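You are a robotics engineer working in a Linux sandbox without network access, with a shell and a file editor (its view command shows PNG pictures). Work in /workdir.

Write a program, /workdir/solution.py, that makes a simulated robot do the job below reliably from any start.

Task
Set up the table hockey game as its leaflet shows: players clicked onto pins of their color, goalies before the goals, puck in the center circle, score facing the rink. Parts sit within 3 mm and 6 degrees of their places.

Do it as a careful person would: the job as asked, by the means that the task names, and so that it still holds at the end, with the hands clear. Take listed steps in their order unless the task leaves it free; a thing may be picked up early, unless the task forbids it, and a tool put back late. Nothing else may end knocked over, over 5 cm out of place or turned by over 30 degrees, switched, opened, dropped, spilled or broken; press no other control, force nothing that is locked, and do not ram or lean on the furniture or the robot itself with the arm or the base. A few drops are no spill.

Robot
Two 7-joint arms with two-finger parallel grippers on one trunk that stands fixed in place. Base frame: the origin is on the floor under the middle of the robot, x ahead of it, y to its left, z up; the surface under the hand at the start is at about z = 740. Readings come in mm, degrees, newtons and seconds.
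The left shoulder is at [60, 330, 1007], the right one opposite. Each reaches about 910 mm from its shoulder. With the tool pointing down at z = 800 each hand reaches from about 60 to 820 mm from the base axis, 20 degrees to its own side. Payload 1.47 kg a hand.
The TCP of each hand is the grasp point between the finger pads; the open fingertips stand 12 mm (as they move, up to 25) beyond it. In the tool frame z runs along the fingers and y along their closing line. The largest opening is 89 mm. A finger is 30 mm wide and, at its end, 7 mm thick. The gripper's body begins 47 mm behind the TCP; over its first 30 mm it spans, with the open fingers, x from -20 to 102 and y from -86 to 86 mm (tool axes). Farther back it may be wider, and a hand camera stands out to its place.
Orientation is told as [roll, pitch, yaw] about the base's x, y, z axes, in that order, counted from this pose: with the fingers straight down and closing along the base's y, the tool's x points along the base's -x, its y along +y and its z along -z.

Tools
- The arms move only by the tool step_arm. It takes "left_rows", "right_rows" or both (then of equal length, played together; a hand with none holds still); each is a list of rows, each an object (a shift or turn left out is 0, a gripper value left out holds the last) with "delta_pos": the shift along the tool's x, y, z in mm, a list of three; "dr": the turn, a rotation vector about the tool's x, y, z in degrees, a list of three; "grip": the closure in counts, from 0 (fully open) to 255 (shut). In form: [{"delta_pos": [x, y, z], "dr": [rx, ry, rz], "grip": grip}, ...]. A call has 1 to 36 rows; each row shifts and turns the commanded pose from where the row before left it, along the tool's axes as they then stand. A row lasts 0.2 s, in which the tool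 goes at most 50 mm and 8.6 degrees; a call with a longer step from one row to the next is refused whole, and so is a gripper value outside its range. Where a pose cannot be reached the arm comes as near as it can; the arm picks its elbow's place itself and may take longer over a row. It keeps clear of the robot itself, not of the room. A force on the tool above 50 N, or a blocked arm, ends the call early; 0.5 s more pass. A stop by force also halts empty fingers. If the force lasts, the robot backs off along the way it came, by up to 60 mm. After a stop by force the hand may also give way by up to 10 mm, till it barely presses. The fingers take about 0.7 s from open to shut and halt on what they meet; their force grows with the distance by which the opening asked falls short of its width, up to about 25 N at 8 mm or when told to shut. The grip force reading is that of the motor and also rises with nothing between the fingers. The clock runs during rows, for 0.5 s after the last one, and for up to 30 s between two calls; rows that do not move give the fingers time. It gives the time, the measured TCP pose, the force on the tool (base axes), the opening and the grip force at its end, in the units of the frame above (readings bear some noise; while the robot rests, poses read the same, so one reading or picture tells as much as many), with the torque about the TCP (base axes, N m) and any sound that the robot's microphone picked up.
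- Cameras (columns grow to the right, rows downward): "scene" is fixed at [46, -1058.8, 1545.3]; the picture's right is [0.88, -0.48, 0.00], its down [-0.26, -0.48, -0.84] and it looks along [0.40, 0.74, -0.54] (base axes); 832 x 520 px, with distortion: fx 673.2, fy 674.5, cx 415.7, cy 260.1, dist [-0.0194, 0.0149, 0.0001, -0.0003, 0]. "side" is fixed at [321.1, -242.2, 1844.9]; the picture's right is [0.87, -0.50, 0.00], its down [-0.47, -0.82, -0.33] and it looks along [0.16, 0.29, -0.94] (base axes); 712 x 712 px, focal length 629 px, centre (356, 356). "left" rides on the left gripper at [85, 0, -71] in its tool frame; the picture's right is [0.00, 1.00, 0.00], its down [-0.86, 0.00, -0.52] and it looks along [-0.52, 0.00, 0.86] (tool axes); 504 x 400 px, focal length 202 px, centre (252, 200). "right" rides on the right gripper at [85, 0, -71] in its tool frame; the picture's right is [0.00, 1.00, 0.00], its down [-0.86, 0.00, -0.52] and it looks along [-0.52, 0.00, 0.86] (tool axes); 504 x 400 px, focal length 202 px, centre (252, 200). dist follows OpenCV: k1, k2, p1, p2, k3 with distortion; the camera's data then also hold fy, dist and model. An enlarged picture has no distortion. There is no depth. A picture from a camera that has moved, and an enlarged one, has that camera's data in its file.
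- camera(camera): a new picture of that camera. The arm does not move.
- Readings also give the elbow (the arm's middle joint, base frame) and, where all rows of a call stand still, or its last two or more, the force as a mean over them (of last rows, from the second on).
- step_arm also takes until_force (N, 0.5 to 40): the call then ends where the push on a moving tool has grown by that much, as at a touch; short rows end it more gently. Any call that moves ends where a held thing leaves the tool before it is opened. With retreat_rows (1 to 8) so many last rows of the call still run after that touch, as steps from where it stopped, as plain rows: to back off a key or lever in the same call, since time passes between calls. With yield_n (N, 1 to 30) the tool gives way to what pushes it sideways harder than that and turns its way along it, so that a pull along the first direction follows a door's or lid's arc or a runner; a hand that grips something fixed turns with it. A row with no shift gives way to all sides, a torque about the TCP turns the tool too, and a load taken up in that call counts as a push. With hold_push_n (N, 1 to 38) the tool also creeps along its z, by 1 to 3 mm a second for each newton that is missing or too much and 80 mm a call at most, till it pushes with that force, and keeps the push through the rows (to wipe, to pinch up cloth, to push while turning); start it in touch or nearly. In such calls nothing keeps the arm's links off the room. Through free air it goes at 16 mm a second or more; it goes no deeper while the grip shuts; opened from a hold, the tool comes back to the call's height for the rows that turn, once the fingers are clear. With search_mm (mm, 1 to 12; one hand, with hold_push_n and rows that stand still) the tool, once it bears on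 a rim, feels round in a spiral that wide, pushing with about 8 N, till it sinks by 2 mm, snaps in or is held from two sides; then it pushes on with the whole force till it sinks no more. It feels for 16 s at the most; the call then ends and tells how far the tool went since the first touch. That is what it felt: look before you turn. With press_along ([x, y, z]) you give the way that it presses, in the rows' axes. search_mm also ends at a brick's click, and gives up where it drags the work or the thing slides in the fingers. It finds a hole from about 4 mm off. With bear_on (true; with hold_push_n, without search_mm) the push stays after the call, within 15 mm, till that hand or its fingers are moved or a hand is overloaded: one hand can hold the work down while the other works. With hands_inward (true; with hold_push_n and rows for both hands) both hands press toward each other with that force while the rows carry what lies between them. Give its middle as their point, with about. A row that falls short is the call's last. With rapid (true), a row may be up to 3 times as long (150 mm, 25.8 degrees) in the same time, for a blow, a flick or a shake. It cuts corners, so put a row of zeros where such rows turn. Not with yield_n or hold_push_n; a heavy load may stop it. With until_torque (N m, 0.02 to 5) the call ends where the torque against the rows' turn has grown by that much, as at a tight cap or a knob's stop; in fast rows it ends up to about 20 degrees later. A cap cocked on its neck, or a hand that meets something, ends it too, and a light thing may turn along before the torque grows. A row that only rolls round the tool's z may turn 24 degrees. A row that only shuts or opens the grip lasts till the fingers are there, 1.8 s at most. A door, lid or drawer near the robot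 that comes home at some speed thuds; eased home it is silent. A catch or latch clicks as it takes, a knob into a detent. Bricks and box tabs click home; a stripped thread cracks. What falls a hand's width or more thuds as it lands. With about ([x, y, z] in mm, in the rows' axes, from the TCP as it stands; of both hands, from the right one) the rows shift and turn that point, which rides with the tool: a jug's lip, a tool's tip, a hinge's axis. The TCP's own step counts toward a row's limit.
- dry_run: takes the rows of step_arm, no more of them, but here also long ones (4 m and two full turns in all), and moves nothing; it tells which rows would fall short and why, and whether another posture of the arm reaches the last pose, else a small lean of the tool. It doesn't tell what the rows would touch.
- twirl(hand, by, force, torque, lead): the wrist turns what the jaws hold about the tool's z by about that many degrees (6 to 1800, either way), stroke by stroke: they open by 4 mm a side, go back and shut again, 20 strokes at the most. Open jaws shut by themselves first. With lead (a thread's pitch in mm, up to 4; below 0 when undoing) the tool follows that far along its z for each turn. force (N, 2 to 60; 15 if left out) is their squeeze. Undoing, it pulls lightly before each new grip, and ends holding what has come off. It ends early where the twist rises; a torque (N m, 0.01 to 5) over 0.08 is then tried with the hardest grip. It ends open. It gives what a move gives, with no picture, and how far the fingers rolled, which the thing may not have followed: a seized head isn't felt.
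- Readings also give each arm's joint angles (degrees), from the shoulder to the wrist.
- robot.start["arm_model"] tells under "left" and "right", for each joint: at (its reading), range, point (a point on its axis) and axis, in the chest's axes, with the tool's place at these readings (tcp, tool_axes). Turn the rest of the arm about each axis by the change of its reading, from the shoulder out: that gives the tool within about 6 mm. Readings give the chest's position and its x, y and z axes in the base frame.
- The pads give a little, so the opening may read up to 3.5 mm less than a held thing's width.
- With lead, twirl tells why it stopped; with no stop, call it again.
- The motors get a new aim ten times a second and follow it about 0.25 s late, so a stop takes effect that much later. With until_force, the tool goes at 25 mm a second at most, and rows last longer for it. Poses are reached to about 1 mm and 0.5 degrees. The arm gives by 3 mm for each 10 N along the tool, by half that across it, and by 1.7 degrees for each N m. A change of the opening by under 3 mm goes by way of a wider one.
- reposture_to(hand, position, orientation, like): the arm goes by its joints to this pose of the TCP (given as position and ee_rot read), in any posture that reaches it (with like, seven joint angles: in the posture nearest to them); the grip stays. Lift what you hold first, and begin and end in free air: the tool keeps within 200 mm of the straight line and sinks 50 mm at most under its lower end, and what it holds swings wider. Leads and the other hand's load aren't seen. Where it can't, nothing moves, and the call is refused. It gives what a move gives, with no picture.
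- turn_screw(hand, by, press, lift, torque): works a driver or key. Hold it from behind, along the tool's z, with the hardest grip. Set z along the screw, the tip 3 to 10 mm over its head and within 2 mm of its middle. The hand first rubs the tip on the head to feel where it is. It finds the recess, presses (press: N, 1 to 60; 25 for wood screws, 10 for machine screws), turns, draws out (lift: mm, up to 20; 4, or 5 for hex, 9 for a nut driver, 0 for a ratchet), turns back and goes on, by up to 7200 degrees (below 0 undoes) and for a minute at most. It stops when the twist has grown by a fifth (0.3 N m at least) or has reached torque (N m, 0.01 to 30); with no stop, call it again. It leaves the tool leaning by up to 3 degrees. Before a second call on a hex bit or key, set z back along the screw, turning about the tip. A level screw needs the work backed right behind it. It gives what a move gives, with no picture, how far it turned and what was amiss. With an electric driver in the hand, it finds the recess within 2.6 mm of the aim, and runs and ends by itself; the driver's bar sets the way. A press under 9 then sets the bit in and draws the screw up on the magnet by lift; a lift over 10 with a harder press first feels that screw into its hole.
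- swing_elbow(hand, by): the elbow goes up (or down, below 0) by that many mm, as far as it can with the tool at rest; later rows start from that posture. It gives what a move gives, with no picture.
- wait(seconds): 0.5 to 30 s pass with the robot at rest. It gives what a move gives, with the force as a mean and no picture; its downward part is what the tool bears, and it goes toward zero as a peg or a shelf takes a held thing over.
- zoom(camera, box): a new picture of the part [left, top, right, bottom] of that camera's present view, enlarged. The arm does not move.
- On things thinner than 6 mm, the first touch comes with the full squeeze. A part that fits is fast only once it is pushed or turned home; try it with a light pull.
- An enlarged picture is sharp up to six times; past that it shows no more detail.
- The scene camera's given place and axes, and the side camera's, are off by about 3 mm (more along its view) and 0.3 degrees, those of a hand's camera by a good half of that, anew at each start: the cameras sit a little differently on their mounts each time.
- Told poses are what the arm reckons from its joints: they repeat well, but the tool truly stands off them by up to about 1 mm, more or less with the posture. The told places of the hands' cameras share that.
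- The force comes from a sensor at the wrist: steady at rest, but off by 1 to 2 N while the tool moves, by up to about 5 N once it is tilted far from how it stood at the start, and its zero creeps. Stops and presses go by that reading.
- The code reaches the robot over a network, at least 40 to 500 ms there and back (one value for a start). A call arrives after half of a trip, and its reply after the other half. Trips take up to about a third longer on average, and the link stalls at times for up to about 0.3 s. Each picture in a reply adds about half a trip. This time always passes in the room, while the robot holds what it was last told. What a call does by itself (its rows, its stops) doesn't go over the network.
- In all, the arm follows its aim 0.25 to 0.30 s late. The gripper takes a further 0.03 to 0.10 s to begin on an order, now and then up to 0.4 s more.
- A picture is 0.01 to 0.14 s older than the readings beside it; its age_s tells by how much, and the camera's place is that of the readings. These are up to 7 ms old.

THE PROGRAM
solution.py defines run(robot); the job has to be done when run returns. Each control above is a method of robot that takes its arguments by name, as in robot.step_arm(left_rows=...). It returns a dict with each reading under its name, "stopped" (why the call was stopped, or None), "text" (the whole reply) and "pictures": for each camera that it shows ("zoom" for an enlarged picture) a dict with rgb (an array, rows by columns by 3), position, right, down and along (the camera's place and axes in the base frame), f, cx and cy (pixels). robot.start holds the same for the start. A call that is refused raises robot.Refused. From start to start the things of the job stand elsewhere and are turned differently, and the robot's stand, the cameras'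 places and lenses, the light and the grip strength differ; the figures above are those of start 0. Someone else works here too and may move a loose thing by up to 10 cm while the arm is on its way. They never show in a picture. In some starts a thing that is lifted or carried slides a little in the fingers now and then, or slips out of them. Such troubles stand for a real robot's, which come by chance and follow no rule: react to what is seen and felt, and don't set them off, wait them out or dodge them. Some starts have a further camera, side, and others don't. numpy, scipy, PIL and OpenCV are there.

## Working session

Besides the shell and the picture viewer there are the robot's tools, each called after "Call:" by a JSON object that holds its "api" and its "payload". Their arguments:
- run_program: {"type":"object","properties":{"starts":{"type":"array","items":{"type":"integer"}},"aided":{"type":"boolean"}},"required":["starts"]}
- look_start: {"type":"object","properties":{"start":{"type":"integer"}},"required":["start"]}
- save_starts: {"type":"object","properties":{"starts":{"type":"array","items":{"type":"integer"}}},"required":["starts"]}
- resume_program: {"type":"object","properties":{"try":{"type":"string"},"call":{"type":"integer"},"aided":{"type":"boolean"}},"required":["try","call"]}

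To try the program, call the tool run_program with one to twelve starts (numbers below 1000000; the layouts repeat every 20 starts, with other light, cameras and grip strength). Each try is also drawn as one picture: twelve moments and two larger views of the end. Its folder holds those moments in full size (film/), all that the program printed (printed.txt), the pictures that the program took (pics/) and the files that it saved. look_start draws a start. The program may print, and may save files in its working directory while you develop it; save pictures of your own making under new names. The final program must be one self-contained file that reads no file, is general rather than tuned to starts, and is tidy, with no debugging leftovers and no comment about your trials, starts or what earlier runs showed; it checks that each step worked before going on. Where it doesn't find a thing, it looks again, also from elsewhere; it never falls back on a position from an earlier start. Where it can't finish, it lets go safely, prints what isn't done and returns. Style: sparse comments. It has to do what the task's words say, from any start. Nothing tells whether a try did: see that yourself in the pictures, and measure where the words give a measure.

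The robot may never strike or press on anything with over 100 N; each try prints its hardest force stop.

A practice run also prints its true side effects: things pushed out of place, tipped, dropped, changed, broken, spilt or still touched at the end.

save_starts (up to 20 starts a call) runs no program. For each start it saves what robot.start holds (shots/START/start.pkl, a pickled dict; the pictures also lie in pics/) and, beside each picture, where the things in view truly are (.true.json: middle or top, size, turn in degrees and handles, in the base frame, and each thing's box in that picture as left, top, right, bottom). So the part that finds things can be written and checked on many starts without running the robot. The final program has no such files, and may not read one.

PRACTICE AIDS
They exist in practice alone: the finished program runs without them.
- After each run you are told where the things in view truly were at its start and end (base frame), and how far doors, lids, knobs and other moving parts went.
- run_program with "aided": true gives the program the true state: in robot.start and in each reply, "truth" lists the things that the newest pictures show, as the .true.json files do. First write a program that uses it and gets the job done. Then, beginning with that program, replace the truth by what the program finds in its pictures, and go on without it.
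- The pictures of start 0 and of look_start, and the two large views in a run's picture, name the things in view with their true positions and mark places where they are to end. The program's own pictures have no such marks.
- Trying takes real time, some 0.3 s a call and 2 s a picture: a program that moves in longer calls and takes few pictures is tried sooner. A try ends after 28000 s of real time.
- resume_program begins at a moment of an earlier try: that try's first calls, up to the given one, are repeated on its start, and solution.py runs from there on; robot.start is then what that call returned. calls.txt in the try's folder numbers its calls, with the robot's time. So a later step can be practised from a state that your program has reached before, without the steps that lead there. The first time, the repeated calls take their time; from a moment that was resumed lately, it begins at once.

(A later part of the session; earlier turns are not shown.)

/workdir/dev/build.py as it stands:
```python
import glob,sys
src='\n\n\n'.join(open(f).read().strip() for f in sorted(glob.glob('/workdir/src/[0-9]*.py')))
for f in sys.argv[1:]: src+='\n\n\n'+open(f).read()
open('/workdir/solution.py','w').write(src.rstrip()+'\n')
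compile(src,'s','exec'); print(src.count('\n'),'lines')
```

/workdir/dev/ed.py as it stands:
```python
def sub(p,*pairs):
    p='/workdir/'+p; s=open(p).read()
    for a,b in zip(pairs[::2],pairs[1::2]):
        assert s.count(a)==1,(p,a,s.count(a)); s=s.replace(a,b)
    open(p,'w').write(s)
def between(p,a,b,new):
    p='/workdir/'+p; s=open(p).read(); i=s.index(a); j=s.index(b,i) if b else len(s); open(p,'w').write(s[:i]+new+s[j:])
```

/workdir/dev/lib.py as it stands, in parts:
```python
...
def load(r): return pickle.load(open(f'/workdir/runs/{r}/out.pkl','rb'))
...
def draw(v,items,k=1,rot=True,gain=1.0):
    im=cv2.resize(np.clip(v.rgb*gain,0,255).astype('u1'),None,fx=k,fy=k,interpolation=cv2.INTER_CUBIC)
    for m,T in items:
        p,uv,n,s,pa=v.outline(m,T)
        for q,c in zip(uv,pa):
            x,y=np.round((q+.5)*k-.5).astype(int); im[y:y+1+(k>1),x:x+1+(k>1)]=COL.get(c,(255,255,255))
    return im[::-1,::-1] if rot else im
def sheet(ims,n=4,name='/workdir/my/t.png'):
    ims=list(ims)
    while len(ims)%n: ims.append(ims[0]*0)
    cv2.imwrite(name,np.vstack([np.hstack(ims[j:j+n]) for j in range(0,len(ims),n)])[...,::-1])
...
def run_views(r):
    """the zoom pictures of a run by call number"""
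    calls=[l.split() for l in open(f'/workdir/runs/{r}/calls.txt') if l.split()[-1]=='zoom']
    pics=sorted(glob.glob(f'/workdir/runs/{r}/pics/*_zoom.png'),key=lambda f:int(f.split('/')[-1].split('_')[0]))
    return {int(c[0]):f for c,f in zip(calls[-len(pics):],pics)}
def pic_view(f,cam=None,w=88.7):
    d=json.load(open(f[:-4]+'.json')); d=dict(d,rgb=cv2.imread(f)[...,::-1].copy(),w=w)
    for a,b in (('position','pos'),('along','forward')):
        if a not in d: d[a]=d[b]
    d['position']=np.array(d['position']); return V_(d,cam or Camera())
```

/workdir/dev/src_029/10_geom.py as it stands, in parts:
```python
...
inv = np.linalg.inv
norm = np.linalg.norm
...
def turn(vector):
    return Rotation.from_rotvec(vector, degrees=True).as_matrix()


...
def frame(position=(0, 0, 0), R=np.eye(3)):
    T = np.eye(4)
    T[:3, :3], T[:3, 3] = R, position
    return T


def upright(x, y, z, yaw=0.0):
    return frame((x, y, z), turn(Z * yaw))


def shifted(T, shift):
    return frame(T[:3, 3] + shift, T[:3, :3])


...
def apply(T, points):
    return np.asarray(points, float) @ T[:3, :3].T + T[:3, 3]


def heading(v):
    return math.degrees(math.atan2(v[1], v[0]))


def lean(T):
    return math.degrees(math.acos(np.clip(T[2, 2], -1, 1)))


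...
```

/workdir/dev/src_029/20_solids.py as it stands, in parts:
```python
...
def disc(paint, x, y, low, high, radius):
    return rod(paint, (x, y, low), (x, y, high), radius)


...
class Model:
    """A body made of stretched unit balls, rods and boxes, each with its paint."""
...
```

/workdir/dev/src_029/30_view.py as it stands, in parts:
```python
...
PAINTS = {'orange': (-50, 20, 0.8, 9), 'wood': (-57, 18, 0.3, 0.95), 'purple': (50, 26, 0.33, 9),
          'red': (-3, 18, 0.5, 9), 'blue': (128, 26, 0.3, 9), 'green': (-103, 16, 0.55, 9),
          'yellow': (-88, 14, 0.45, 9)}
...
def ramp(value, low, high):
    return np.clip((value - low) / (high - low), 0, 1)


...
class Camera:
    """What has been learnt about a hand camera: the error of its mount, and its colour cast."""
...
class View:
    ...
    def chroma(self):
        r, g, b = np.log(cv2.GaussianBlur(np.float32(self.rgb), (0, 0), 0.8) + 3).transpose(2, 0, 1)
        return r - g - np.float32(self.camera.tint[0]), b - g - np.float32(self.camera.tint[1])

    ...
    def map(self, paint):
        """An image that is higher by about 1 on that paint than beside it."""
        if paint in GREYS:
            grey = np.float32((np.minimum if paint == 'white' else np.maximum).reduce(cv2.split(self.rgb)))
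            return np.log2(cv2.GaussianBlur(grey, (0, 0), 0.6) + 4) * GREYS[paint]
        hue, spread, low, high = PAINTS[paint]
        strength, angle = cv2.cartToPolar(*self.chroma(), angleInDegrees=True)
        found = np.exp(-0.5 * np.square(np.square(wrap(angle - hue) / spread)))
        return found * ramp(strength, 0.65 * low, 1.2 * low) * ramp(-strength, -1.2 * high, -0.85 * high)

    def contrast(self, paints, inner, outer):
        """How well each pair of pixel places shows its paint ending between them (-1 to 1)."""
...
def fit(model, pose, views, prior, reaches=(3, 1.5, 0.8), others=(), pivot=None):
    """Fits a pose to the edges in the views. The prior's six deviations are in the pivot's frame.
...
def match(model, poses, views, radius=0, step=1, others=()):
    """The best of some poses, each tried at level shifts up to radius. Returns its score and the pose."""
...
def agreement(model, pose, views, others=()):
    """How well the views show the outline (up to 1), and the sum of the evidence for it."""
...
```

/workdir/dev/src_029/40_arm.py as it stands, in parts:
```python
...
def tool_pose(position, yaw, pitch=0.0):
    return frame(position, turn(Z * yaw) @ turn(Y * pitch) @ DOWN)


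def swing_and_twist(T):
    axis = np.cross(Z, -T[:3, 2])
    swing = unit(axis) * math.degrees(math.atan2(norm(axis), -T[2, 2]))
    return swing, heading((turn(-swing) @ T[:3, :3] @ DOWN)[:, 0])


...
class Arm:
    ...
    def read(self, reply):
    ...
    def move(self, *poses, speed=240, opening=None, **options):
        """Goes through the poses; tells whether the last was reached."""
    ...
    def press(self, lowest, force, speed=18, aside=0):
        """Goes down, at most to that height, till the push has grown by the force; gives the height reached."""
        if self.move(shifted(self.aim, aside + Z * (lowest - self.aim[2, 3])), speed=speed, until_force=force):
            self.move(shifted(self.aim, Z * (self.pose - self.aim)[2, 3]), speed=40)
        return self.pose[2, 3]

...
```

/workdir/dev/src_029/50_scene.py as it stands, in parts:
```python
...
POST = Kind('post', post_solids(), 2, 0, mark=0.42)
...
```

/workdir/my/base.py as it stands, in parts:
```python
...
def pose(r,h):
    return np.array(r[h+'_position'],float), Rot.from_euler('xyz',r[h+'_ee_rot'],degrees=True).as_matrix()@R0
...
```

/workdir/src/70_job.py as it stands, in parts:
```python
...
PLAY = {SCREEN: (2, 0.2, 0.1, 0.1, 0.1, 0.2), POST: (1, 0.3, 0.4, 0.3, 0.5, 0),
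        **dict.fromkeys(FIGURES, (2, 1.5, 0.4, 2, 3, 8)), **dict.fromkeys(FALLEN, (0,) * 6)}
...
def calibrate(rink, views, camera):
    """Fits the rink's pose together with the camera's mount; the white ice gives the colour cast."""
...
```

View /workdir/my/t.png

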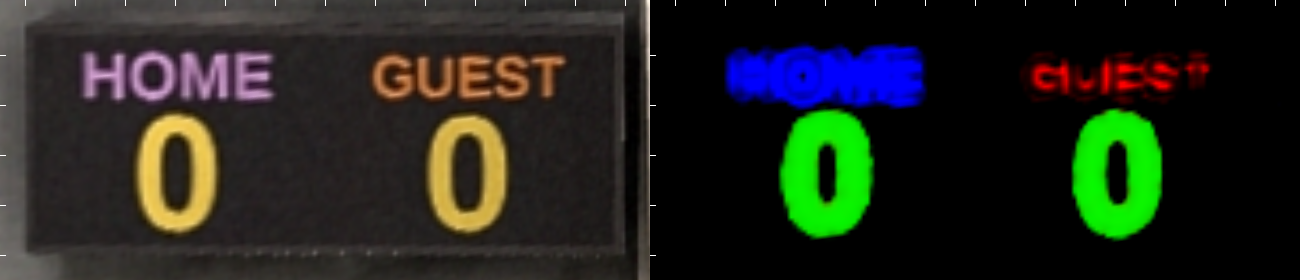

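```bash
cd /workdir; python3 - <<'EOF'
exec(open('/workdir/dev/ed.py').read())
sub('src/30_view.py',
"""        hue, spread, low, high = PAINTS[paint]
        strength, angle = cv2.cartToPolar(*self.chroma(), angleInDegrees=True)
""",
"""        strength, angle = cv2.cartToPolar(*self.chroma(), angleInDegrees=True)
        if paint == 'colourless':
            return -2.5 * strength
        hue, spread, low, high = PAINTS[paint]
""")
EOF
cat > dev/n2.py <<'EOF'
exec(open('/workdir/dev/lib.py').read())
D=pickle.load(open('/workdir/dev/k2.pkl','rb')); S=[d for d in D if d['k']=='post']
P=run_views('031_start117'); cam=Camera(); rink=calibrate(upright(469.5,-20,740,-90),[pic_view(P[c],cam) for c in (11,13,15,17)],cam)
for c in (359,406,448):
    v=pic_view(P[c],cam,9.6); T=upright(*v.tool[:2,3],796); S.append(dict(r=f'117_{c}',v=v,T0=T,T1=T,true=apply(T,Z*50)))
ENDS=Model(disc('colourless',0,0,0,6,5)+disc('none',0,0,6,99.7,5)+disc('white',0,0,99.7,100,5),1)
def measure(view,pose):
    pad=apply(pose,Z*82); axis=view.tool[:3,1]
    def leaning(a):
        T=frame(pad,turn(axis*a))@frame(-pad)@pose
        return shifted(T,Z*(pose[2,3]-T[2,3]))
    s,T=match(ENDS,[leaning(a) for a in np.arange(-40,41,1.)],[view],2,1)
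    pivot=tool_pose(apply(T,Z*82),heading(axis)-90)
    T2,sh=fit(ENDS,T,[view],(1,.7,.3,.5,1,0),(1.5,.8),pivot=pivot)
    return s,T,T2,sh
ims=[]
for d in S:
    v=d['v']; t0=time.time(); s,T,T2,sh=measure(v,d['T0']); R=v.tool[:3,:3]
    a=heading(v.tool[:3,1])-90; L=lambda e:(turn(Z*-a)@e)*(-1,1,1)
    print(d['r'],f'{s:.2f} {sh:.2f} lean {lean(T):4.1f} {lean(T2):4.1f}','foot-T0',L((T2-d['T0'])[:3,3]),'old-T0',L((d['T1']-d['T0'])[:3,3]),'mid-true',L(apply(T2,Z*50)-d['true']),L(apply(d['T1'],Z*50)-d['true']),f'{time.time()-t0:.1f}')
    im=draw(v,[(ENDS,T2)],1,gain=1.3); ims.append(im[40:380,215:290])
sheet(ims,19)
EOF
python3 dev/n2.py
```

```text
024_start27 0.68 0.52 lean 37.1 36.9 foot-T0 [-49.93   0.55  -0.1 ] old-T0 [0.04 0.35 0.03] mid-true [-21.41   0.82  -9.92] [-2.32  0.74  0.24] 0.1
024_start27 0.67 0.71 lean  0.2  0.4 foot-T0 [ 0.33  0.25 -0.16] old-T0 [ 0.26  0.24 -0.09] mid-true [-0.56  0.43 -0.6 ] [-0.66  0.73 -0.53] 0.1
024_start38 0.69 0.50 lean  0.2  0.5 foot-T0 [-1.83 -1.41 -0.02] old-T0 [ 9.07 -0.54  0.47] mid-true [-0.28 -1.01  0.42] [ 5.32 -0.26  0.62] 0.1
024_start38 0.73 0.95 lean 39.8 40.1 foot-T0 [-49.77  -1.02   0.25] old-T0 [12.74 -0.    0.69] mid-true [  1.13  -0.69 -22.43] [ 25.32   0.16 -10.65] 0.1
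024_start38 0.95 0.92 lean 40.0 40.0 foot-T0 [-50.08  -0.78   0.05] old-T0 [4.52 0.37 0.05] mid-true [  1.04  -1.38 -22.79] [ 21.38  -0.13 -11.15] 0.1
024_start38 0.71 0.95 lean 39.9 40.2 foot-T0 [-49.72  -1.12   0.3 ] old-T0 [14.13 -0.29  0.95] mid-true [  1.43  -0.96 -21.69] [25.91 -0.15 -9.72] 0.1
024_start38 0.67 0.54 lean 40.0 40.1 foot-T0 [-50.73   0.27   0.04] old-T0 [4.2  0.12 0.26] mid-true [-20.74   0.52 -11.56] [-0.92  0.39  0.31] 0.1
024_start39 0.66 0.48 lean 39.9 39.7 foot-T0 [-51.94  -1.07  -0.15] old-T0 [ 0.45 -0.57  0.08] mid-true [-20.56  -1.58 -10.33] [-0.76 -1.04  1.42] 0.1
024_start39 0.71 0.60 lean  0.0  0.4 foot-T0 [ 0.02 -0.17 -0.06] old-T0 [ 0.3  -0.12  0.19] mid-true [ 0.1  -0.42  0.28] [-0.78 -0.54  0.52] 0.1
024_start41 0.73 0.59 lean  0.1  0.5 foot-T0 [ 0.09 -0.87 -0.03] old-T0 [ 0.18 -0.8   0.03] mid-true [-0.02 -0.58  0.01] [-0.56 -0.12  0.07] 0.1
024_start41 0.76 0.62 lean 39.0 38.9 foot-T0 [-49.83  -0.32  -0.06] old-T0 [2.14 0.12 0.08] mid-true [-18.01  -0.57 -11.33] [ 0.64 -0.42 -0.12] 0.1
024_start49 0.70 0.60 lean 38.0 38.0 foot-T0 [-49.2   -0.51  -0.01] old-T0 [-1.13 -0.18  0.09] mid-true [-16.69  -0.82 -10.77] [-0.24 -0.65 -0.08] 0.1
024_start49 0.69 0.61 lean 39.0 39.2 foot-T0 [-49.5   -0.42   0.11] old-T0 [-1.74 -0.64  0.13] mid-true [-16.61  -0.16 -11.69] [-0.99 -0.32 -0.43] 0.1
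024_start53 0.65 0.59 lean  0.8  1.1 foot-T0 [-1.44  0.05 -0.06] old-T0 [-1.23  0.18  0.12] mid-true [ 0.47 -0.78 -0.13] [-0.36 -0.38  0.07] 0.1
024_start53 0.73 0.59 lean 37.2 37.2 foot-T0 [-47.32  -0.36   0.01] old-T0 [-1.69  0.62  0.14] mid-true [-15.01  -0.92 -10.23] [0.09 0.03 0.08] 0.1
024_start54 0.64 0.54 lean 37.1 37.1 foot-T0 [-47.3   -0.94   0.01] old-T0 [ 0.58 -0.28  0.15] mid-true [-16.91  -0.73  -9.87] [-1.15 -0.12  0.36] 0.1
024_start54 0.63 0.60 lean 37.0 36.9 foot-T0 [-47.56   0.21  -0.09] old-T0 [ 1.98 -0.26  0.09] mid-true [-15.95   0.32  -9.75] [1.42 0.18 0.38] 0.1
024_start56 0.65 0.56 lean 37.9 37.8 foot-T0 [-49.57  -1.03  -0.05] old-T0 [ 1.78 -0.74  0.04] mid-true [-18.05  -0.24 -11.11] [ 1.08  0.08 -0.54] 0.1
024_start56 0.69 0.60 lean 38.0 38.0 foot-T0 [-48.54  -1.1   -0.01] old-T0 [3.26 1.01 0.05] mid-true [-13.46  -0.05 -12.46] [ 6.78  1.11 -1.83] 0.1
024_start56 0.69 0.60 lean 37.2 37.2 foot-T0 [-47.34  -0.83  -0.01] old-T0 [ 1.62 -0.52  0.18] mid-true [-15.65  -0.01 -10.43] [ 1.23  0.35 -0.12] 0.1
024_start56 0.57 0.67 lean 28.1 28.0 foot-T0 [38.31  0.43 -0.02] old-T0 [2.47 2.06 0.01] mid-true [ 31.26   1.38 -19.54] [ 18.52   2.06 -13.66] 0.1
024_start56 0.49 0.54 lean 28.0 28.0 foot-T0 [37.9  -0.57 -0.02] old-T0 [ 2.04  2.03 -0.  ] mid-true [ 31.19  -0.25 -19.75] [ 18.73   1.56 -13.87] 0.1
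024_start56 0.58 0.34 lean 27.8 28.0 foot-T0 [37.74  2.41  0.15] old-T0 [2.41 1.91 0.02] mid-true [ 30.56   2.88 -19.05] [ 17.96   1.33 -13.36] 0.1
025_start37 0.65 0.54 lean 37.3 37.2 foot-T0 [-47.45  -1.41  -0.09] old-T0 [-0.61 -1.    0.47] mid-true [-17.72  -1.36  -9.68] [-1.24 -0.65  1.03] 0.1
025_start37 0.70 0.64 lean  0.9  0.7 foot-T0 [ 0.88 -0.86 -0.15] old-T0 [ 0.86 -0.65  0.18] mid-true [-0.68 -0.94 -0.09] [-0.5  -0.42  0.24] 0.1
025_start41 0.72 0.56 lean  0.3  0.4 foot-T0 [-0.88  0.2   0.04] old-T0 [-0.72  0.16  0.43] mid-true [-0.03 -0.52 -0.61] [ 0.19 -0.1  -0.23] 0.1
025_start41 0.73 0.56 lean 39.9 39.8 foot-T0 [-52.77  -1.24  -0.04] old-T0 [-1.13 -0.3   0.4 ] mid-true [-19.38  -0.77 -12.  ] [-0.26 -0.02  0.04] 0.1
025_start55 0.73 0.58 lean 38.7 38.8 foot-T0 [-48.83  -0.93   0.06] old-T0 [-0.03 -0.17  0.46] mid-true [-18.16  -0.27 -11.08] [-1.49  0.37  0.34] 0.1
025_start55 0.70 0.57 lean 39.1 38.9 foot-T0 [-49.83  -1.16  -0.13] old-T0 [-0.08 -0.92  0.32] mid-true [-18.78   0.03 -11.04] [-0.82  0.33  0.5 ] 0.1
025_start56 0.67 0.65 lean 39.1 39.0 foot-T0 [-49.75   0.07  -0.06] old-T0 [-1.12 -0.35  0.23] mid-true [-16.73   0.68 -10.93] [0.62 0.31 0.52] 0.1
025_start56 0.68 0.53 lean 37.1 37.1 foot-T0 [-47.26  -0.94   0.03] old-T0 [-1.16 -0.66  0.51] mid-true [-15.92  -0.34 -10.12] [-0.35  0.05  0.5 ] 0.1
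025_start57 0.71 0.55 lean  0.4  1.2 foot-T0 [-2.43 -0.61 -0.11] old-T0 [-1.59 -0.52 -0.01] mid-true [-0.12 -1.31  0.01] [ 0.82 -0.69  0.11] 0.1
025_start57 0.69 0.55 lean  0.3  1.2 foot-T0 [-1.79 -0.4  -0.14] old-T0 [-0.92 -0.37  0.02] mid-true [-0.08  0.26  0.08] [ 0.45 -0.02  0.24] 0.1
026_start60 0.81 0.72 lean 32.2 32.3 foot-T0 [45.95 -1.93  0.05] old-T0 [-1.69  0.12  0.28] mid-true [20.   -2.25 -7.75] [-1.32  0.27  0.22] 0.1
026_start60 0.67 0.49 lean 29.2 29.2 foot-T0 [-37.88  -0.06  -0.02] old-T0 [-0.02 -0.12  0.23] mid-true [-11.75   0.39  -6.86] [ 1.26  0.06 -0.25] 0.1
026_start62 0.70 0.55 lean  0.0  0.4 foot-T0 [-1.18 -0.29  0.07] old-T0 [-1.2  -0.37  0.31] mid-true [-1.32 -0.2  -0.07] [-1.25 -0.33  0.17] 0.1
026_start62 0.67 0.56 lean 39.1 39.3 foot-T0 [-50.27  -1.03   0.17] old-T0 [-1.3  -0.56  0.32] mid-true [-16.93  -0.73 -10.8 ] [ 0.29 -0.27  0.69] 0.1
026_start63 0.68 0.45 lean 38.1 38.2 foot-T0 [-50.79  -1.76   0.03] old-T0 [-1.71 -1.26  0.5 ] mid-true [-18.49  -1.53 -11.06] [-0.48 -0.91  0.09] 0.1
026_start63 0.68 0.52 lean 38.3 38.2 foot-T0 [-48.61  -0.96  -0.1 ] old-T0 [-0.94 -0.84  0.47] mid-true [-17.01  -1.55 -10.59] [-0.35 -1.32  0.66] 0.1
026_start64 0.62 0.52 lean 38.0 38.0 foot-T0 [-48.54  -0.43  -0.  ] old-T0 [-0.84 -0.38  0.38] mid-true [-16.06  -0.3  -10.52] [ 0.46 -0.33  0.46] 0.1
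026_start64 0.69 0.56 lean 39.0 38.8 foot-T0 [-51.85  -1.22  -0.13] old-T0 [-0.65 -0.45  0.28] mid-true [-19.61  -1.54 -10.99] [-0.14 -0.8   0.45] 0.1
026_start65 0.70 0.52 lean 38.1 38.1 foot-T0 [-49.64   0.77   0.01] old-T0 [-1.92  0.28  0.15] mid-true [-16.24   0.83 -11.08] [ 0.86  0.45 -0.28] 0.1
026_start65 0.67 0.48 lean  0.1  0.3 foot-T0 [-2.25  0.41  0.01] old-T0 [-1.72  0.42  0.45] mid-true [-0.72  0.41  0.19] [-0.24  0.73  0.62] 0.1
026_start66 0.65 0.48 lean 39.0 38.8 foot-T0 [-49.82  -1.02  -0.11] old-T0 [-1.25 -0.62  0.38] mid-true [-17.96  -1.02 -10.62] [-1.03 -0.78  0.92] 0.1
026_start66 0.66 0.56 lean 39.4 39.2 foot-T0 [-50.75  -0.11  -0.14] old-T0 [-0.68 -0.52  0.33] mid-true [-18.98   0.07 -11.05] [-0.53 -0.48  0.68] 0.1
026_start68 0.67 0.51 lean 40.0 39.8 foot-T0 [-53.85   1.49  -0.11] old-T0 [-2.35  0.8   0.51] mid-true [-20.03   1.64 -11.39] [-0.67  1.08  0.83] 0.1
026_start68 0.71 0.54 lean 38.0 37.9 foot-T0 [-48.54  -0.14  -0.05] old-T0 [-1.59  0.48  0.52] mid-true [-15.92   0.75 -10.38] [-0.11  1.56  0.74] 0.1
026_start70 0.75 0.29 lean 35.1 34.9 foot-T0 [43.47 -0.93 -0.14] old-T0 [-0.97 -0.35 -0.13] mid-true [14.86 -2.01 -9.22] [-0.84 -1.67 -0.23] 0.1
026_start70 0.64 0.55 lean  1.9  2.2 foot-T0 [ 2.71 -0.46 -0.02] old-T0 [-1.15 -0.44  0.02] mid-true [ 0.21 -1.37  0.14] [-1.71 -1.22  0.21] 0.1
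026_start71 0.68 0.55 lean 37.0 36.8 foot-T0 [-46.94  -0.89  -0.13] old-T0 [-2.   -0.18 -0.  ] mid-true [-14.97  -1.49 -10.07] [ 0.4  -1.05  0.03] 0.1
026_start71 0.68 0.59 lean 35.1 35.2 foot-T0 [-45.98  -0.13   0.04] old-T0 [-1.88 -0.39  0.29] mid-true [-15.87  -0.33  -8.87] [-0.71 -0.66  0.52] 0.1
026_start72 0.67 0.51 lean 39.0 39.1 foot-T0 [-48.88  -1.24   0.04] old-T0 [-0.92 -0.68  0.47] mid-true [-15.74  -0.91 -11.32] [ 0.19 -0.49  0.29] 0.1
026_start72 0.72 0.56 lean 37.2 37.3 foot-T0 [-47.29  -0.26   0.04] old-T0 [-1.11 -0.2   0.68] mid-true [-16.03  -0.79 -10.85] [-0.76 -0.92 -0.  ] 0.1
027_start61 0.66 0.59 lean 38.4 38.5 foot-T0 [-48.32   0.14   0.04] old-T0 [-0.62 -0.23  0.4 ] mid-true [-16.57   0.45 -11.04] [-0.03  0.21  0.17] 0.1
027_start61 0.65 0.62 lean 39.2 39.1 foot-T0 [-49.65   0.66  -0.08] old-T0 [-0.46  0.62  0.16] mid-true [-17.45   1.01 -11.5 ] [ 0.09  0.91 -0.07] 0.1
027_start67 0.73 0.61 lean 31.9 31.8 foot-T0 [-40.87  -1.21  -0.04] old-T0 [-1.26 -0.88 -0.01] mid-true [-13.98  -1.55  -7.96] [-0.84 -1.44 -0.4 ] 0.1
027_start67 0.71 0.49 lean 30.0 29.9 foot-T0 [-38.35  -1.5   -0.03] old-T0 [-0.86 -0.81 -0.21] mid-true [-12.93  -1.93  -6.5 ] [-0.03 -1.38 -0.01] 0.1
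027_start69 0.70 0.59 lean 40.0 39.9 foot-T0 [-50.66   0.53  -0.11] old-T0 [-0.01  0.24  0.32] mid-true [-17.9    0.24 -11.33] [0.3  0.14 0.7 ] 0.1
027_start69 0.68 0.59 lean 38.3 38.4 foot-T0 [-48.37  -0.14   0.03] old-T0 [ 0.77 -0.24  0.28] mid-true [-18.23  -0.45 -10.76] [-0.33 -0.49  0.27] 0.1
027_start73 0.68 0.61 lean  0.8  0.5 foot-T0 [-0.38 -0.87 -0.08] old-T0 [-0.31 -0.82  0.33] mid-true [-0.72 -0.71  0.21] [-0.77 -0.33  0.62] 0.1
027_start74 0.68 0.59 lean 40.0 40.0 foot-T0 [-52.72  -0.8    0.  ] old-T0 [-1.56 -0.41  0.56] mid-true [-20.27  -0.38 -12.15] [-1.71 -0.06  0.11] 0.1
027_start74 0.70 0.66 lean 38.1 38.2 foot-T0 [-48.45  -0.18   0.04] old-T0 [0.01 0.41 0.17] mid-true [-17.01  -0.72 -10.3 ] [ 0.5  -0.31  0.52] 0.1
027_start76 0.74 0.60 lean 38.9 38.8 foot-T0 [-49.08   1.11  -0.05] old-T0 [-0.96  0.94  0.33] mid-true [-16.75   1.43 -10.75] [-0.42  1.2   0.68] 0.1
027_start76 0.69 0.61 lean 39.9 40.0 foot-T0 [-52.66   0.65   0.05] old-T0 [-1.2   1.02  0.19] mid-true [-19.8    0.72 -11.48] [-0.7   0.99  0.35] 0.1
027_start77 0.65 0.58 lean  0.1  0.5 foot-T0 [-2.34 -0.42 -0.06] old-T0 [-2.16 -0.39  0.57] mid-true [ 0.25 -0.18 -0.03] [ 0.09 -0.73  0.59] 0.1
027_start77 0.78 0.57 lean 40.0 39.8 foot-T0 [-51.21  -1.77  -0.13] old-T0 [-0.85 -1.18  0.3 ] mid-true [-18.72  -1.42 -12.  ] [-0.87 -0.76  0.03] 0.1
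027_start78 0.66 0.53 lean  0.4  0.1 foot-T0 [-1.65  0.23 -0.1 ] old-T0 [-1.19  0.53  0.47] mid-true [-0.75 -0.02  0.16] [-0.25  0.45  0.73] 0.1
027_start78 0.75 0.62 lean 40.0 40.1 foot-T0 [-51.83  -0.56   0.03] old-T0 [-1.57 -0.13  0.42] mid-true [-18.65  -1.13 -11.94] [-0.99 -0.68  0.18] 0.1
117_359 0.66 0.47 lean 37.0 36.9 foot-T0 [-47.56   0.31  -0.06] old-T0 [-0.  0.  0.] mid-true [-17.53   0.29 -10.09] [-0.  0.  0.] 0.1
117_406 0.76 0.70 lean 39.0 39.3 foot-T0 [50.84 -2.04  0.26] old-T0 [-0.  0.  0.] mid-true [ 19.18  -2.04 -11.04] [-0.  0.  0.] 0.1
117_448 0.65 0.65 lean 39.0 39.1 foot-T0 [-50.61  -0.04   0.03] old-T0 [-0.  0.  0.] mid-true [-19.11  -0.03 -11.14] [-0.  0.  0.] 0.1
```

View /workdir/my/t.png

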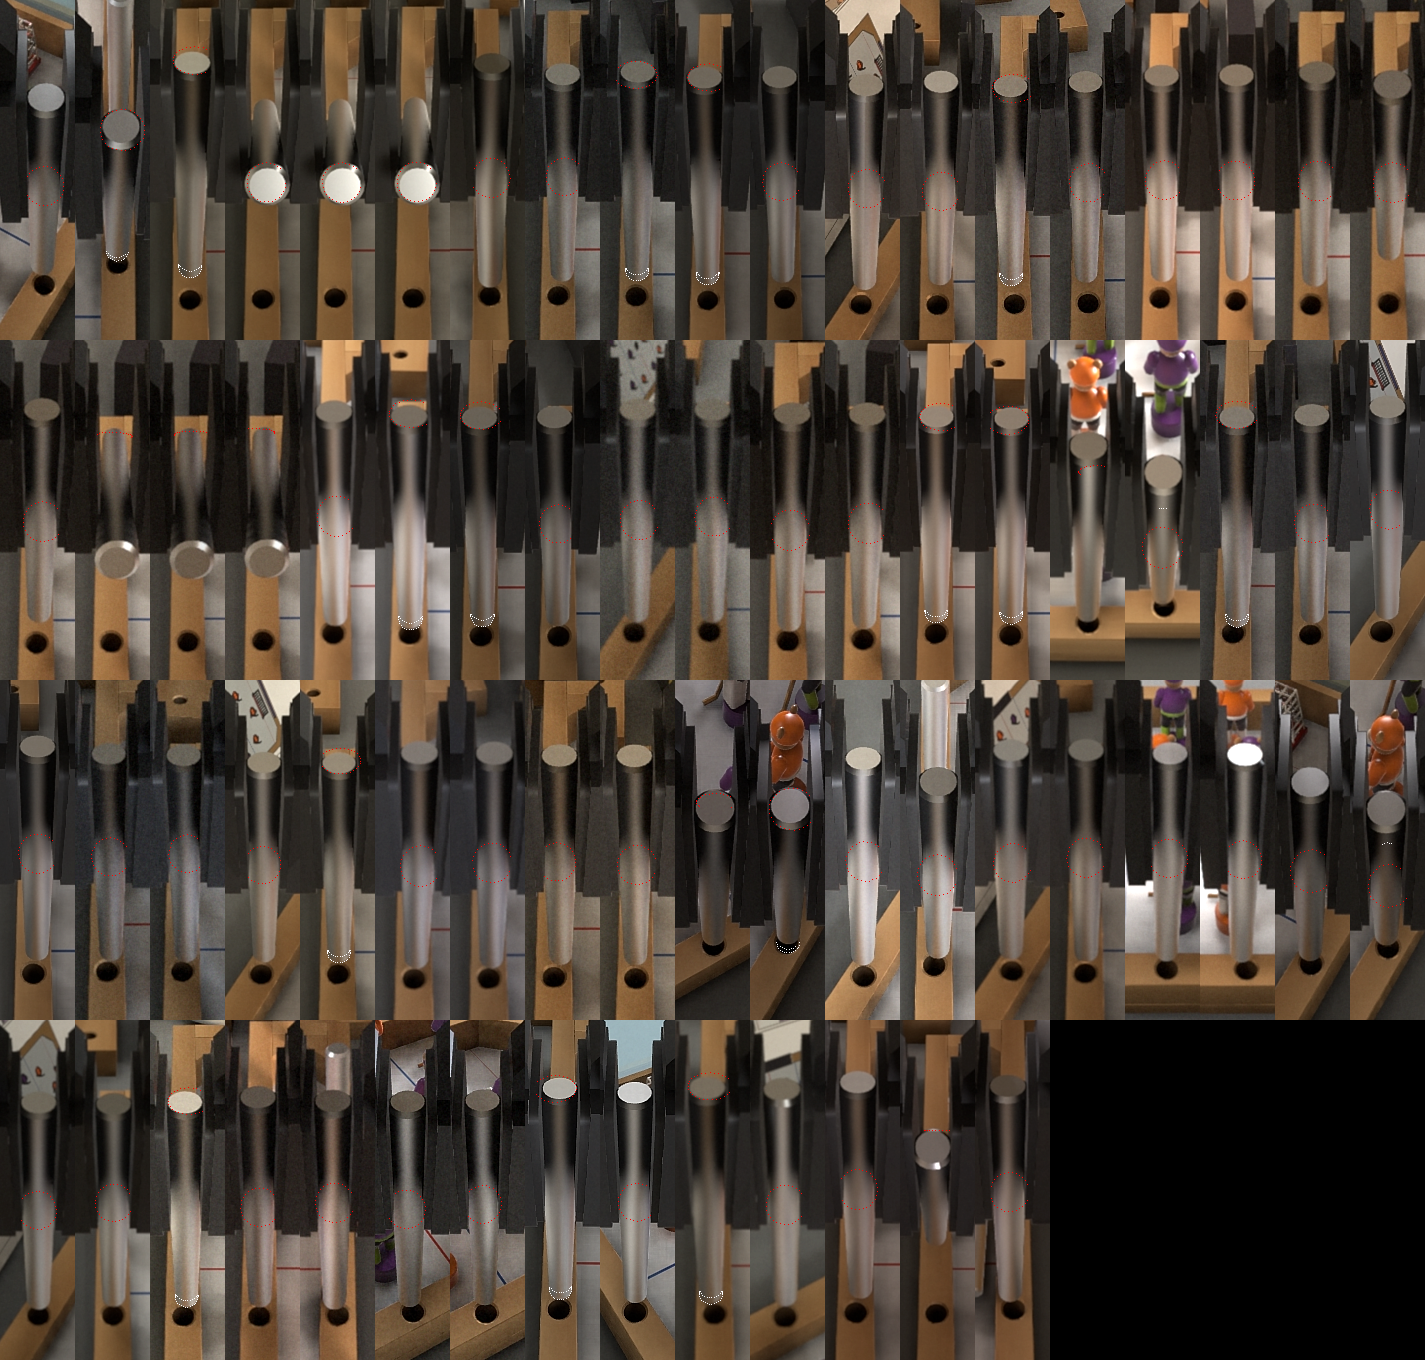

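```bash
cd /workdir; cat > dev/n2.py <<'EOF'
exec(open('/workdir/dev/lib.py').read())
D=pickle.load(open('/workdir/dev/k2.pkl','rb')); S=[d for d in D if d['k']=='post']
P=run_views('031_start117'); cam=Camera(); rink=calibrate(upright(469.5,-20,740,-90),[pic_view(P[c],cam) for c in (11,13,15,17)],cam)
for c in (359,406,448):
    v=pic_view(P[c],cam,9.6); T=upright(*v.tool[:2,3],796); S.append(dict(r=f'117_{c}',v=v,T0=T,T1=T,true=apply(T,Z*50)))
M=Model(disc('colourless',0,0,0,99.7,5)+disc('white',0,0,99.7,100,5),1.4)
def measure(view,pose):
    pad=apply(pose,Z*82); axis=view.tool[:3,1]
    def leaning(a):
        T=frame(pad,turn(axis*a))@frame(-pad)@pose
        return shifted(T,Z*(pose[2,3]-T[2,3]))
    H=[(a,match(M,[leaning(a)],[view],2,1)[1]) for a in np.arange(-54,55,1.5)]
    E=np.array([agreement(M,T,[view])[1] for a,T in H]); A=np.array([a for a,T in H])
    k=np.argmax(E-abs(A)/40); T=H[k][1]; second=E[abs(A-A[k])>6].max()
    pivot=tool_pose(apply(T,Z*82),heading(axis)-90)
    T2,sh=fit(M,T,[view],(1,.5,.3,.5,1,0),(1.5,.8),pivot=pivot)
    return E[k],second,T,T2,sh
ims=[]; N=[]
for d in S:
    v=d['v']; t0=time.time(); s,s2,T,T2,sh=measure(v,d['T0']); R=v.tool[:3,:3]
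    a=heading(v.tool[:3,1])-90; L=lambda e:(turn(Z*-a)@e)*(-1,1,1)
    e=L(apply(T2,Z*50)-d['true']); e0=L(apply(d['T1'],Z*50)-d['true'])
    if norm(e)>2 or lean(T2)>2 or s-s2<1.5 or '117' in d['r']:
        print(d['r'],f'{s:.1f} {s2:.1f} {sh:.2f} lean {lean(T2):4.1f}','foot-T0',L((T2-d['T0'])[:3,3])[:2],'old',L((d['T1']-d['T0'])[:3,3])[:2],'mid-true',e,f'{time.time()-t0:.1f}')
        im=draw(v,[(M,T2)],1,gain=1.3); ims.append(im[40:380,215:290])
    else: N.append(np.r_[s,s-s2,sh,e[:2],e0[:2],L((T2-d['T1'])[:3,3])[:2]])
N=np.array(N); print(len(N),'mean',N.mean(0),'\nsd',N.std(0),'\nmin',N.min(0),'\nmax',N.max(0))
sheet(ims,19)
EOF
python3 dev/n2.py
```

```text
024_start27 3.3 2.7 0.26 lean  1.0 foot-T0 [0.05 0.39] old [0.04 0.35] mid-true [-2.38  0.55  0.14] 0.1
024_start27 3.7 2.4 0.44 lean  0.3 foot-T0 [0.38 0.26] old [0.26 0.24] mid-true [-0.52  0.53 -0.51] 0.1
024_start38 5.7 -0.2 1.00 lean 41.8 foot-T0 [-53.04  -1.82] old [12.74 -0.  ] mid-true [ -0.97  -1.44 -23.68] 0.1
024_start38 5.6 -0.5 0.89 lean 40.4 foot-T0 [-51.05  -0.88] old [4.52 0.37] mid-true [  0.38  -1.49 -23.12] 0.1
024_start38 5.7 -0.1 0.91 lean 41.7 foot-T0 [-52.52  -1.91] old [14.13 -0.29] mid-true [ -0.39  -1.71 -23.04] 0.1
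024_start38 3.4 3.9 0.41 lean  3.6 foot-T0 [4.17 0.29] old [4.2  0.12] mid-true [-1.15  0.35 -0.04] 0.1
024_start49 3.4 3.8 0.36 lean  0.8 foot-T0 [-1.28 -0.26] old [-1.13 -0.18] mid-true [-0.13 -0.86 -0.07] 0.1
024_start54 5.1 3.1 0.41 lean  0.6 foot-T0 [-2.15 -0.38] old [ 0.58 -0.28] mid-true [-2.16  0.23  0.3 ] 0.1
024_start56 3.0 3.4 0.35 lean  0.0 foot-T0 [-1.54 -0.73] old [ 1.78 -0.74] mid-true [-0.65  0.1  -0.61] 0.1
024_start56 3.6 3.5 0.39 lean  7.9 foot-T0 [-13.58  -0.82] old [3.26 1.01] mid-true [-2.37  0.29 -2.23] 0.1
024_start56 2.6 3.1 0.34 lean  3.4 foot-T0 [ 2.91 -0.62] old [ 1.62 -0.52] mid-true [ 1.39  0.35 -0.27] 0.1
024_start56 0.8 -0.4 0.52 lean 40.3 foot-T0 [-51.4   -0.67] old [2.47 2.06] mid-true [ -2.57   0.43 -25.59] 0.1
024_start56 2.1 -0.6 0.66 lean 40.3 foot-T0 [-51.41  -0.1 ] old [2.04 2.03] mid-true [ -2.25   0.33 -25.86] 0.1
024_start56 2.6 -0.5 0.59 lean 40.8 foot-T0 [-50.91  -0.23] old [2.41 1.91] mid-true [ -1.97   0.27 -25.42] 0.1
025_start55 3.8 2.1 0.63 lean 38.7 foot-T0 [-49.53   0.24] old [-0.03 -0.17] mid-true [-18.94   0.94 -11.1 ] 0.1
025_start55 3.8 3.3 0.35 lean  0.8 foot-T0 [ 0.03 -0.79] old [-0.08 -0.92] mid-true [-1.05  0.34  0.07] 0.1
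026_start60 1.8 -0.1 0.55 lean 32.8 foot-T0 [-42.59   1.18] old [-1.69  0.12] mid-true [-14.71   1.01  -8.02] 0.1
026_start60 1.2 -1.9 0.52 lean 25.6 foot-T0 [-33.48  -0.21] old [-0.02 -0.12] mid-true [-10.14   0.18  -5.45] 0.1
026_start63 2.7 2.5 0.26 lean  0.5 foot-T0 [-1.95 -1.33] old [-1.71 -1.26] mid-true [-0.82 -1.04 -0.29] 0.1
026_start65 3.7 0.6 0.64 lean 37.7 foot-T0 [-47.63   0.32] old [-1.92  0.28] mid-true [-14.54   0.4  -10.81] 0.1
026_start68 3.9 2.6 0.31 lean  0.9 foot-T0 [-2.66  0.77] old [-2.35  0.8 ] mid-true [-0.64  1.39  0.29] 0.1
026_start70 1.1 0.5 0.29 lean  3.1 foot-T0 [3.18 0.48] old [-0.97 -0.35] mid-true [ 0.46 -0.47 -0.21] 0.1
026_start71 3.7 3.5 0.25 lean  1.0 foot-T0 [-2.   -0.23] old [-2.   -0.18] mid-true [ 0.81 -1.14 -0.05] 0.1
026_start71 3.9 3.0 0.33 lean  0.4 foot-T0 [-1.87 -0.39] old [-1.88 -0.39] mid-true [-0.77 -0.46  0.26] 0.1
026_start72 2.8 3.4 0.29 lean  0.4 foot-T0 [-1.77 -0.88] old [-0.92 -0.68] mid-true [-0.47 -0.69 -0.11] 0.1
027_start61 2.9 1.1 0.60 lean 39.4 foot-T0 [-50.35   0.89] old [-0.62 -0.23] mid-true [-17.95   1.17 -11.58] 0.1
027_start61 2.7 0.8 0.63 lean 39.1 foot-T0 [-50.61   0.63] old [-0.46  0.62] mid-true [-18.42   0.94 -11.49] 0.1
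027_start67 4.8 3.5 0.31 lean  0.8 foot-T0 [-1.17 -0.9 ] old [-1.26 -0.88] mid-true [-1.2  -1.37 -0.37] 0.1
027_start67 2.4 1.4 0.32 lean  0.5 foot-T0 [-0.78 -0.81] old [-0.86 -0.81] mid-true [ 0.1  -1.16  0.14] 0.1
027_start69 3.0 3.8 0.31 lean  0.9 foot-T0 [0.13 0.08] old [-0.01  0.24] mid-true [ 0.14 -0.13  0.32] 0.1
027_start76 4.2 0.8 0.66 lean 38.8 foot-T0 [-49.08   1.01] old [-0.96  0.94] mid-true [-16.8    1.37 -10.75] 0.1
027_start76 3.7 -0.3 0.56 lean 40.4 foot-T0 [-52.57  -0.27] old [-1.2   1.02] mid-true [-19.43  -0.21 -11.78] 0.1
027_start77 3.6 2.6 0.50 lean 38.9 foot-T0 [-50.13  -1.38] old [-0.85 -1.18] mid-true [-18.26  -1.04 -11.45] 0.1
027_start78 4.4 -1.1 0.57 lean 40.5 foot-T0 [-53.41  -0.13] old [-1.57 -0.13] mid-true [-19.96  -0.73 -12.24] 0.1
117_359 5.1 3.0 0.31 lean  0.3 foot-T0 [-2.09 -0.16] old [-0.  0.] mid-true [-1.94  0.07 -0.04] 0.1
117_406 5.3 3.0 0.42 lean 25.7 foot-T0 [-32.91  -0.16] old [-0.  0.] mid-true [-11.24   0.    -4.88] 0.1
117_448 6.7 3.2 0.43 lean  0.2 foot-T0 [-0.71  0.33] old [-0.  0.] mid-true [-0.54  0.24  0.04] 0.1
34 mean [ 5.9   2.56  0.41 -0.31 -0.3  -0.12 -0.3  -0.57 -0.07] 
sd [0.84 0.79 0.05 0.62 0.5  1.18 0.55 2.12 0.18] 
min [  4.2    1.62   0.32  -1.96  -1.63  -1.71  -1.32 -10.84  -0.82] 
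max [7.68 4.8  0.49 0.87 1.16 5.32 1.56 3.6  0.13]
```

View /workdir/my/t.png

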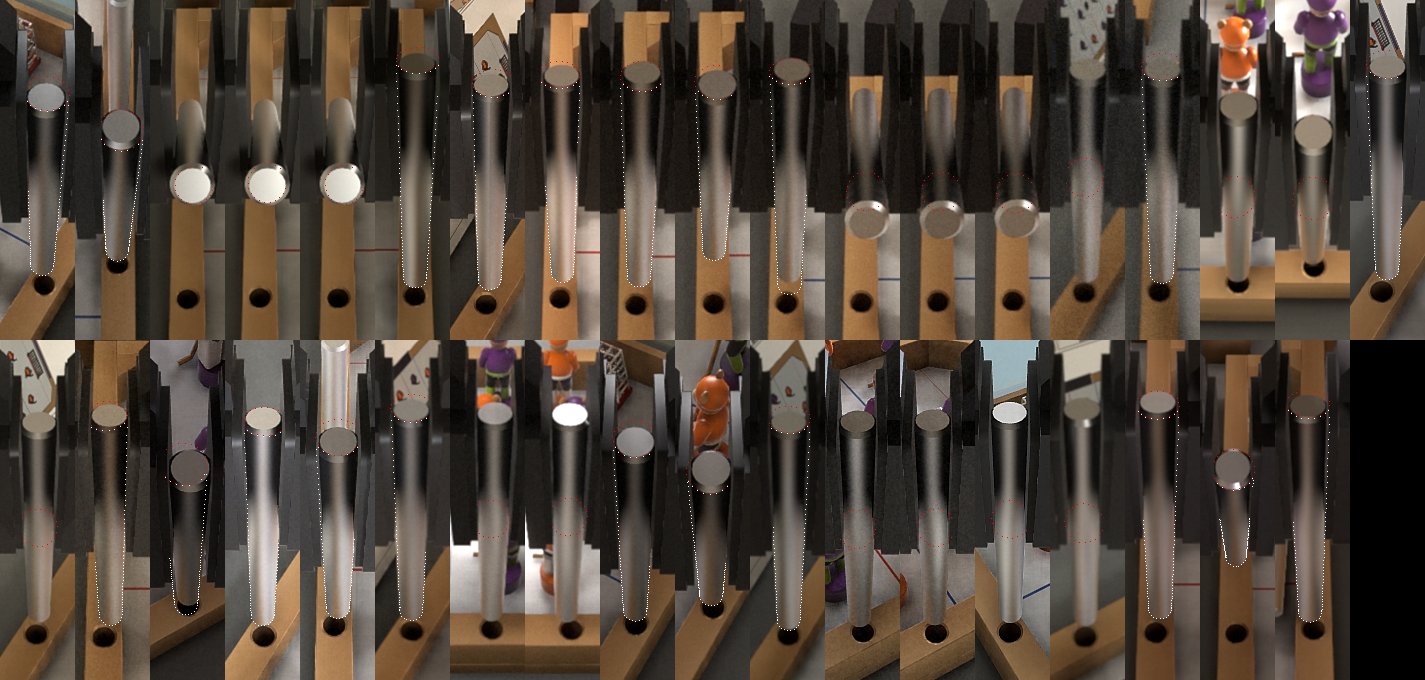

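```bash
cd /workdir; python3 - <<'EOF'
exec(open('/workdir/dev/ed.py').read())
sub('src/30_view.py',
"""            return -2.5 * strength
""",
"""            return ramp(-strength, -0.6, -0.1) * ramp(cv2.blur(np.float32(self.rgb[..., 1]), (2, 2)), 8, 24)
""")
sub('src/30_view.py',"cv2.blur(np.float32(self.rgb[..., 1]), (2, 2))","np.float32(self.rgb[..., 1])")
sub('dev/n2.py',"np.arange(-54,55,1.5)","np.arange(-30,31,1.5)","if norm(e)>2 or lean(T2)>2 or s-s2<1.5 or '117' in d['r']:","if d['r'] in('024_start38','024_start56') and norm(e0)>9: continue\n    if norm(e)>2 or lean(T2)>2 or s-s2<1 or '117' in d['r']:")
EOF
python3 dev/n2.py; cat > /tmp/a.py <<'EOF'
exec(open('/workdir/dev/lib.py').read())
P=run_views('031_start117'); cam=Camera(); rink=calibrate(upright(469.5,-20,740,-90),[pic_view(P[c],cam) for c in (11,13,15,17)],cam)
v=pic_view(P[359],cam,9.6); pivot=tool_pose(v.tool[:3,3],heading(v.tool[:3,1])-90)
for dy in (-1,0,1,2):
    T=upright(v.tool[0,3],v.tool[1,3]+dy,796); T2,s=fit(POST.model,T,[v],PLAY[POST],pivot=pivot); print('old fit',dy,T2[:3,3],round(lean(T2),1),round(s,2))
EOF
python3 /tmp/a.py
```

```text
024_start27 0.7 -0.1 0.33 lean  0.5 foot-T0 [-0.02  0.44] old [0.04 0.35] mid-true [-1.58  0.35  0.15] 0.1
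024_start27 3.1 1.0 0.48 lean 30.0 foot-T0 [-42.56  -1.26] old [0.26 0.24] mid-true [-18.65  -0.94  -7.11] 0.1
024_start38 -0.2 -2.2 0.35 lean  3.8 foot-T0 [4.11 0.31] old [4.2  0.12] mid-true [-1.37  0.35 -0.11] 0.1
024_start54 3.0 -0.3 0.34 lean  0.6 foot-T0 [-2.18 -0.38] old [ 0.58 -0.28] mid-true [-2.06  0.28  0.27] 0.1
024_start56 1.6 -0.4 0.41 lean  7.9 foot-T0 [-13.56  -0.78] old [3.26 1.01] mid-true [-2.35  0.34 -2.23] 0.1
024_start56 0.8 -1.4 0.31 lean  2.5 foot-T0 [ 1.69 -0.58] old [ 1.62 -0.52] mid-true [ 0.96  0.37 -0.3 ] 0.1
026_start60 1.2 -0.7 0.57 lean 30.0 foot-T0 [-38.9    0.13] old [-1.69  0.12] mid-true [-13.15  -0.04  -6.67] 0.1
026_start60 1.2 -2.0 0.52 lean 25.6 foot-T0 [-33.48  -0.23] old [-0.02 -0.12] mid-true [-10.13   0.15  -5.45] 0.1
026_start63 1.2 -0.5 0.28 lean  4.2 foot-T0 [-7.32 -0.46] old [-0.94 -0.84] mid-true [-2.94 -1.09 -0.08] 0.1
026_start70 2.4 1.1 0.48 lean 27.9 foot-T0 [-35.52  -0.39] old [-0.97 -0.35] mid-true [-12.16  -1.31  -6.29] 0.1
026_start70 5.8 2.8 0.50 lean 27.7 foot-T0 [-37.11  -1.2 ] old [-1.15 -0.44] mid-true [-14.48  -1.58  -5.16] 0.1
026_start71 1.8 1.5 0.27 lean  0.3 foot-T0 [-1.91 -0.39] old [-1.88 -0.39] mid-true [-0.76 -0.46  0.25] 0.1
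027_start61 1.5 0.9 0.19 lean  0.8 foot-T0 [-0.3  0.8] old [-0.46  0.62] mid-true [ 0.12  0.77 -0.31] 0.1
027_start67 3.5 2.6 0.35 lean  0.6 foot-T0 [-1.21 -0.87] old [-1.26 -0.88] mid-true [-1.19 -1.15 -0.34] 0.1
027_start67 4.3 1.5 0.46 lean 26.9 foot-T0 [-35.14  -0.93] old [-0.86 -0.81] mid-true [-12.07  -1.38  -5.3 ] 0.1
027_start76 -1.0 -0.4 0.27 lean  0.3 foot-T0 [-1.21  0.84] old [-0.96  0.94] mid-true [-0.27  1.55  0.3 ] 0.1
027_start76 -1.2 -0.5 0.24 lean  1.3 foot-T0 [0.19 2.54] old [-1.2   1.02] mid-true [-0.18  2.86  0.19] 0.1
027_start78 -2.0 -2.1 0.19 lean  1.1 foot-T0 [-2.05 -2.5 ] old [-1.57 -0.13] mid-true [-0.15 -2.83 -0.2 ] 0.1
117_359 4.1 -0.4 0.30 lean  0.3 foot-T0 [-2.08 -0.13] old [-0.  0.] mid-true [-1.91  0.08 -0.04] 0.1
117_406 3.5 -0.2 0.39 lean 25.7 foot-T0 [-32.83  -0.19] old [-0.  0.] mid-true [-11.18  -0.06  -4.87] 0.1
117_448 4.1 0.8 0.44 lean  1.4 foot-T0 [-0.8   0.33] old [-0.  0.] mid-true [ 0.41  0.27 -0.02] 0.1
44 mean [ 3.02  2.94  0.33 -0.28 -0.24 -0.09 -0.2  -0.66 -0.08] 
sd [1.47 0.97 0.06 0.66 0.54 1.07 0.54 1.81 0.16] 
min [ -0.55   1.09   0.2   -1.96  -1.25  -1.71  -1.05 -10.76  -0.81] 
max [5.37 4.69 0.43 0.9  1.28 5.32 1.56 0.11 0.12]
old fit -1 [582.47  16.53 796.5 ] 0.8 0.75
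old fit 0 [582.49  16.7  796.61] 0.8 0.76
old fit 1 [582.54  18.57 796.5 ] 0.8 0.64
old fit 2 [582.57  18.73 796.55] 0.5 0.73
```

```bash
cd /workdir; python3 - <<'EOF'
exec(open('/workdir/dev/ed.py').read())
sub('src/30_view.py',
"""            return ramp(-strength, -0.6, -0.1) * ramp(np.float32(self.rgb[..., 1]), 8, 24)
""","""            return -2.5 * strength
""")
EOF
cat > dev/exp6.py <<'EOF'
M=Model(disc('colourless',0,0,0,99.7,5)+disc('white',0,0,99.7,100,5),1.4)
def measure(view,pose):
    pad=apply(pose,Z*82); axis=view.tool[:3,1]
    def leaning(a):
        T=frame(pad,turn(axis*a))@frame(-pad)@pose
        return T
    H=[match(M,[leaning(a)],[view],2,1)[1] for a in np.arange(-24,25,1.5)]
    T=max(H,key=lambda T:agreement(M,T,[view])[1])
    return fit(M,T,[view],(1,.5,.3,.5,1,0),(1.5,.8),pivot=tool_pose(apply(T,Z*82),heading(axis)-90))[0]
def run(robot):
    np.set_printoptions(precision=1,suppress=True,linewidth=200)
    arm=Arm(robot,'right'); arm.camera.mount=np.array([-.83,-2.08,1.01,-.07,.1,.06]); arm.camera.tint=np.array([.1,-.1])
    print('first probe',arm.pose[:3,3],swing_and_twist(arm.pose)[0],arm.force,robot.start['text'][-300:])
    arm.move(shifted(arm.pose,Z*(888.3-arm.pose[2,3])),speed=40)
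    held=inv(arm.pose)@upright(*arm.pose[:2,3],796); hole=np.array([585.0,19.3,780])
    def look():
        v=arm.look(np.r_[apply(arm.pose@held,POST.cloud),[hole]],25,2.2); return inv(v.tool)@measure(v,v.tool@held)
    held=look(); P=arm.pose@held; print('foot',P[:3,3],'axis',P[:2,2]*57.3)
    yaw=heading(P[:3,0])
    for dx,dy in [(0,0),(1,0),(-1,0),(2,0),(-2,0),(3,0),(-3,0),(0,1),(0,-1),(0,2),(0,-2),(0,3),(0,-3),(0,4),(0,-4),(0,6),(0,-6),(2,2),(-2,-2),(3,-3),(0,0)]:
        tool=upright(*(hole+(dx,dy,0)),yaw)@inv(held)
        arm.move(shifted(tool,Z*16),speed=40); arm.move(shifted(tool,Z*4),speed=20); f0=arm.force; p0=arm.pose
        h=arm.press(tool[2,3]-26,9,18)-tool[2,3]; f=arm.force-f0; d=(arm.pose-p0)[:2,3]
        arm.move(shifted(arm.aim,Z*(16-h)),speed=30)
        old=held; held=look(); P=arm.pose@held
        print((dx,dy),'off',(p0-tool)[:2,3],f'h {h:5.1f}','F',f,'d',d,'foot moved',(P-arm.pose@old)[:2,3],f'lean in hand {180-lean(held):.1f}',flush=True)
EOF
python3 dev/build.py dev/exp6.py
```

```text
1606 lines
```

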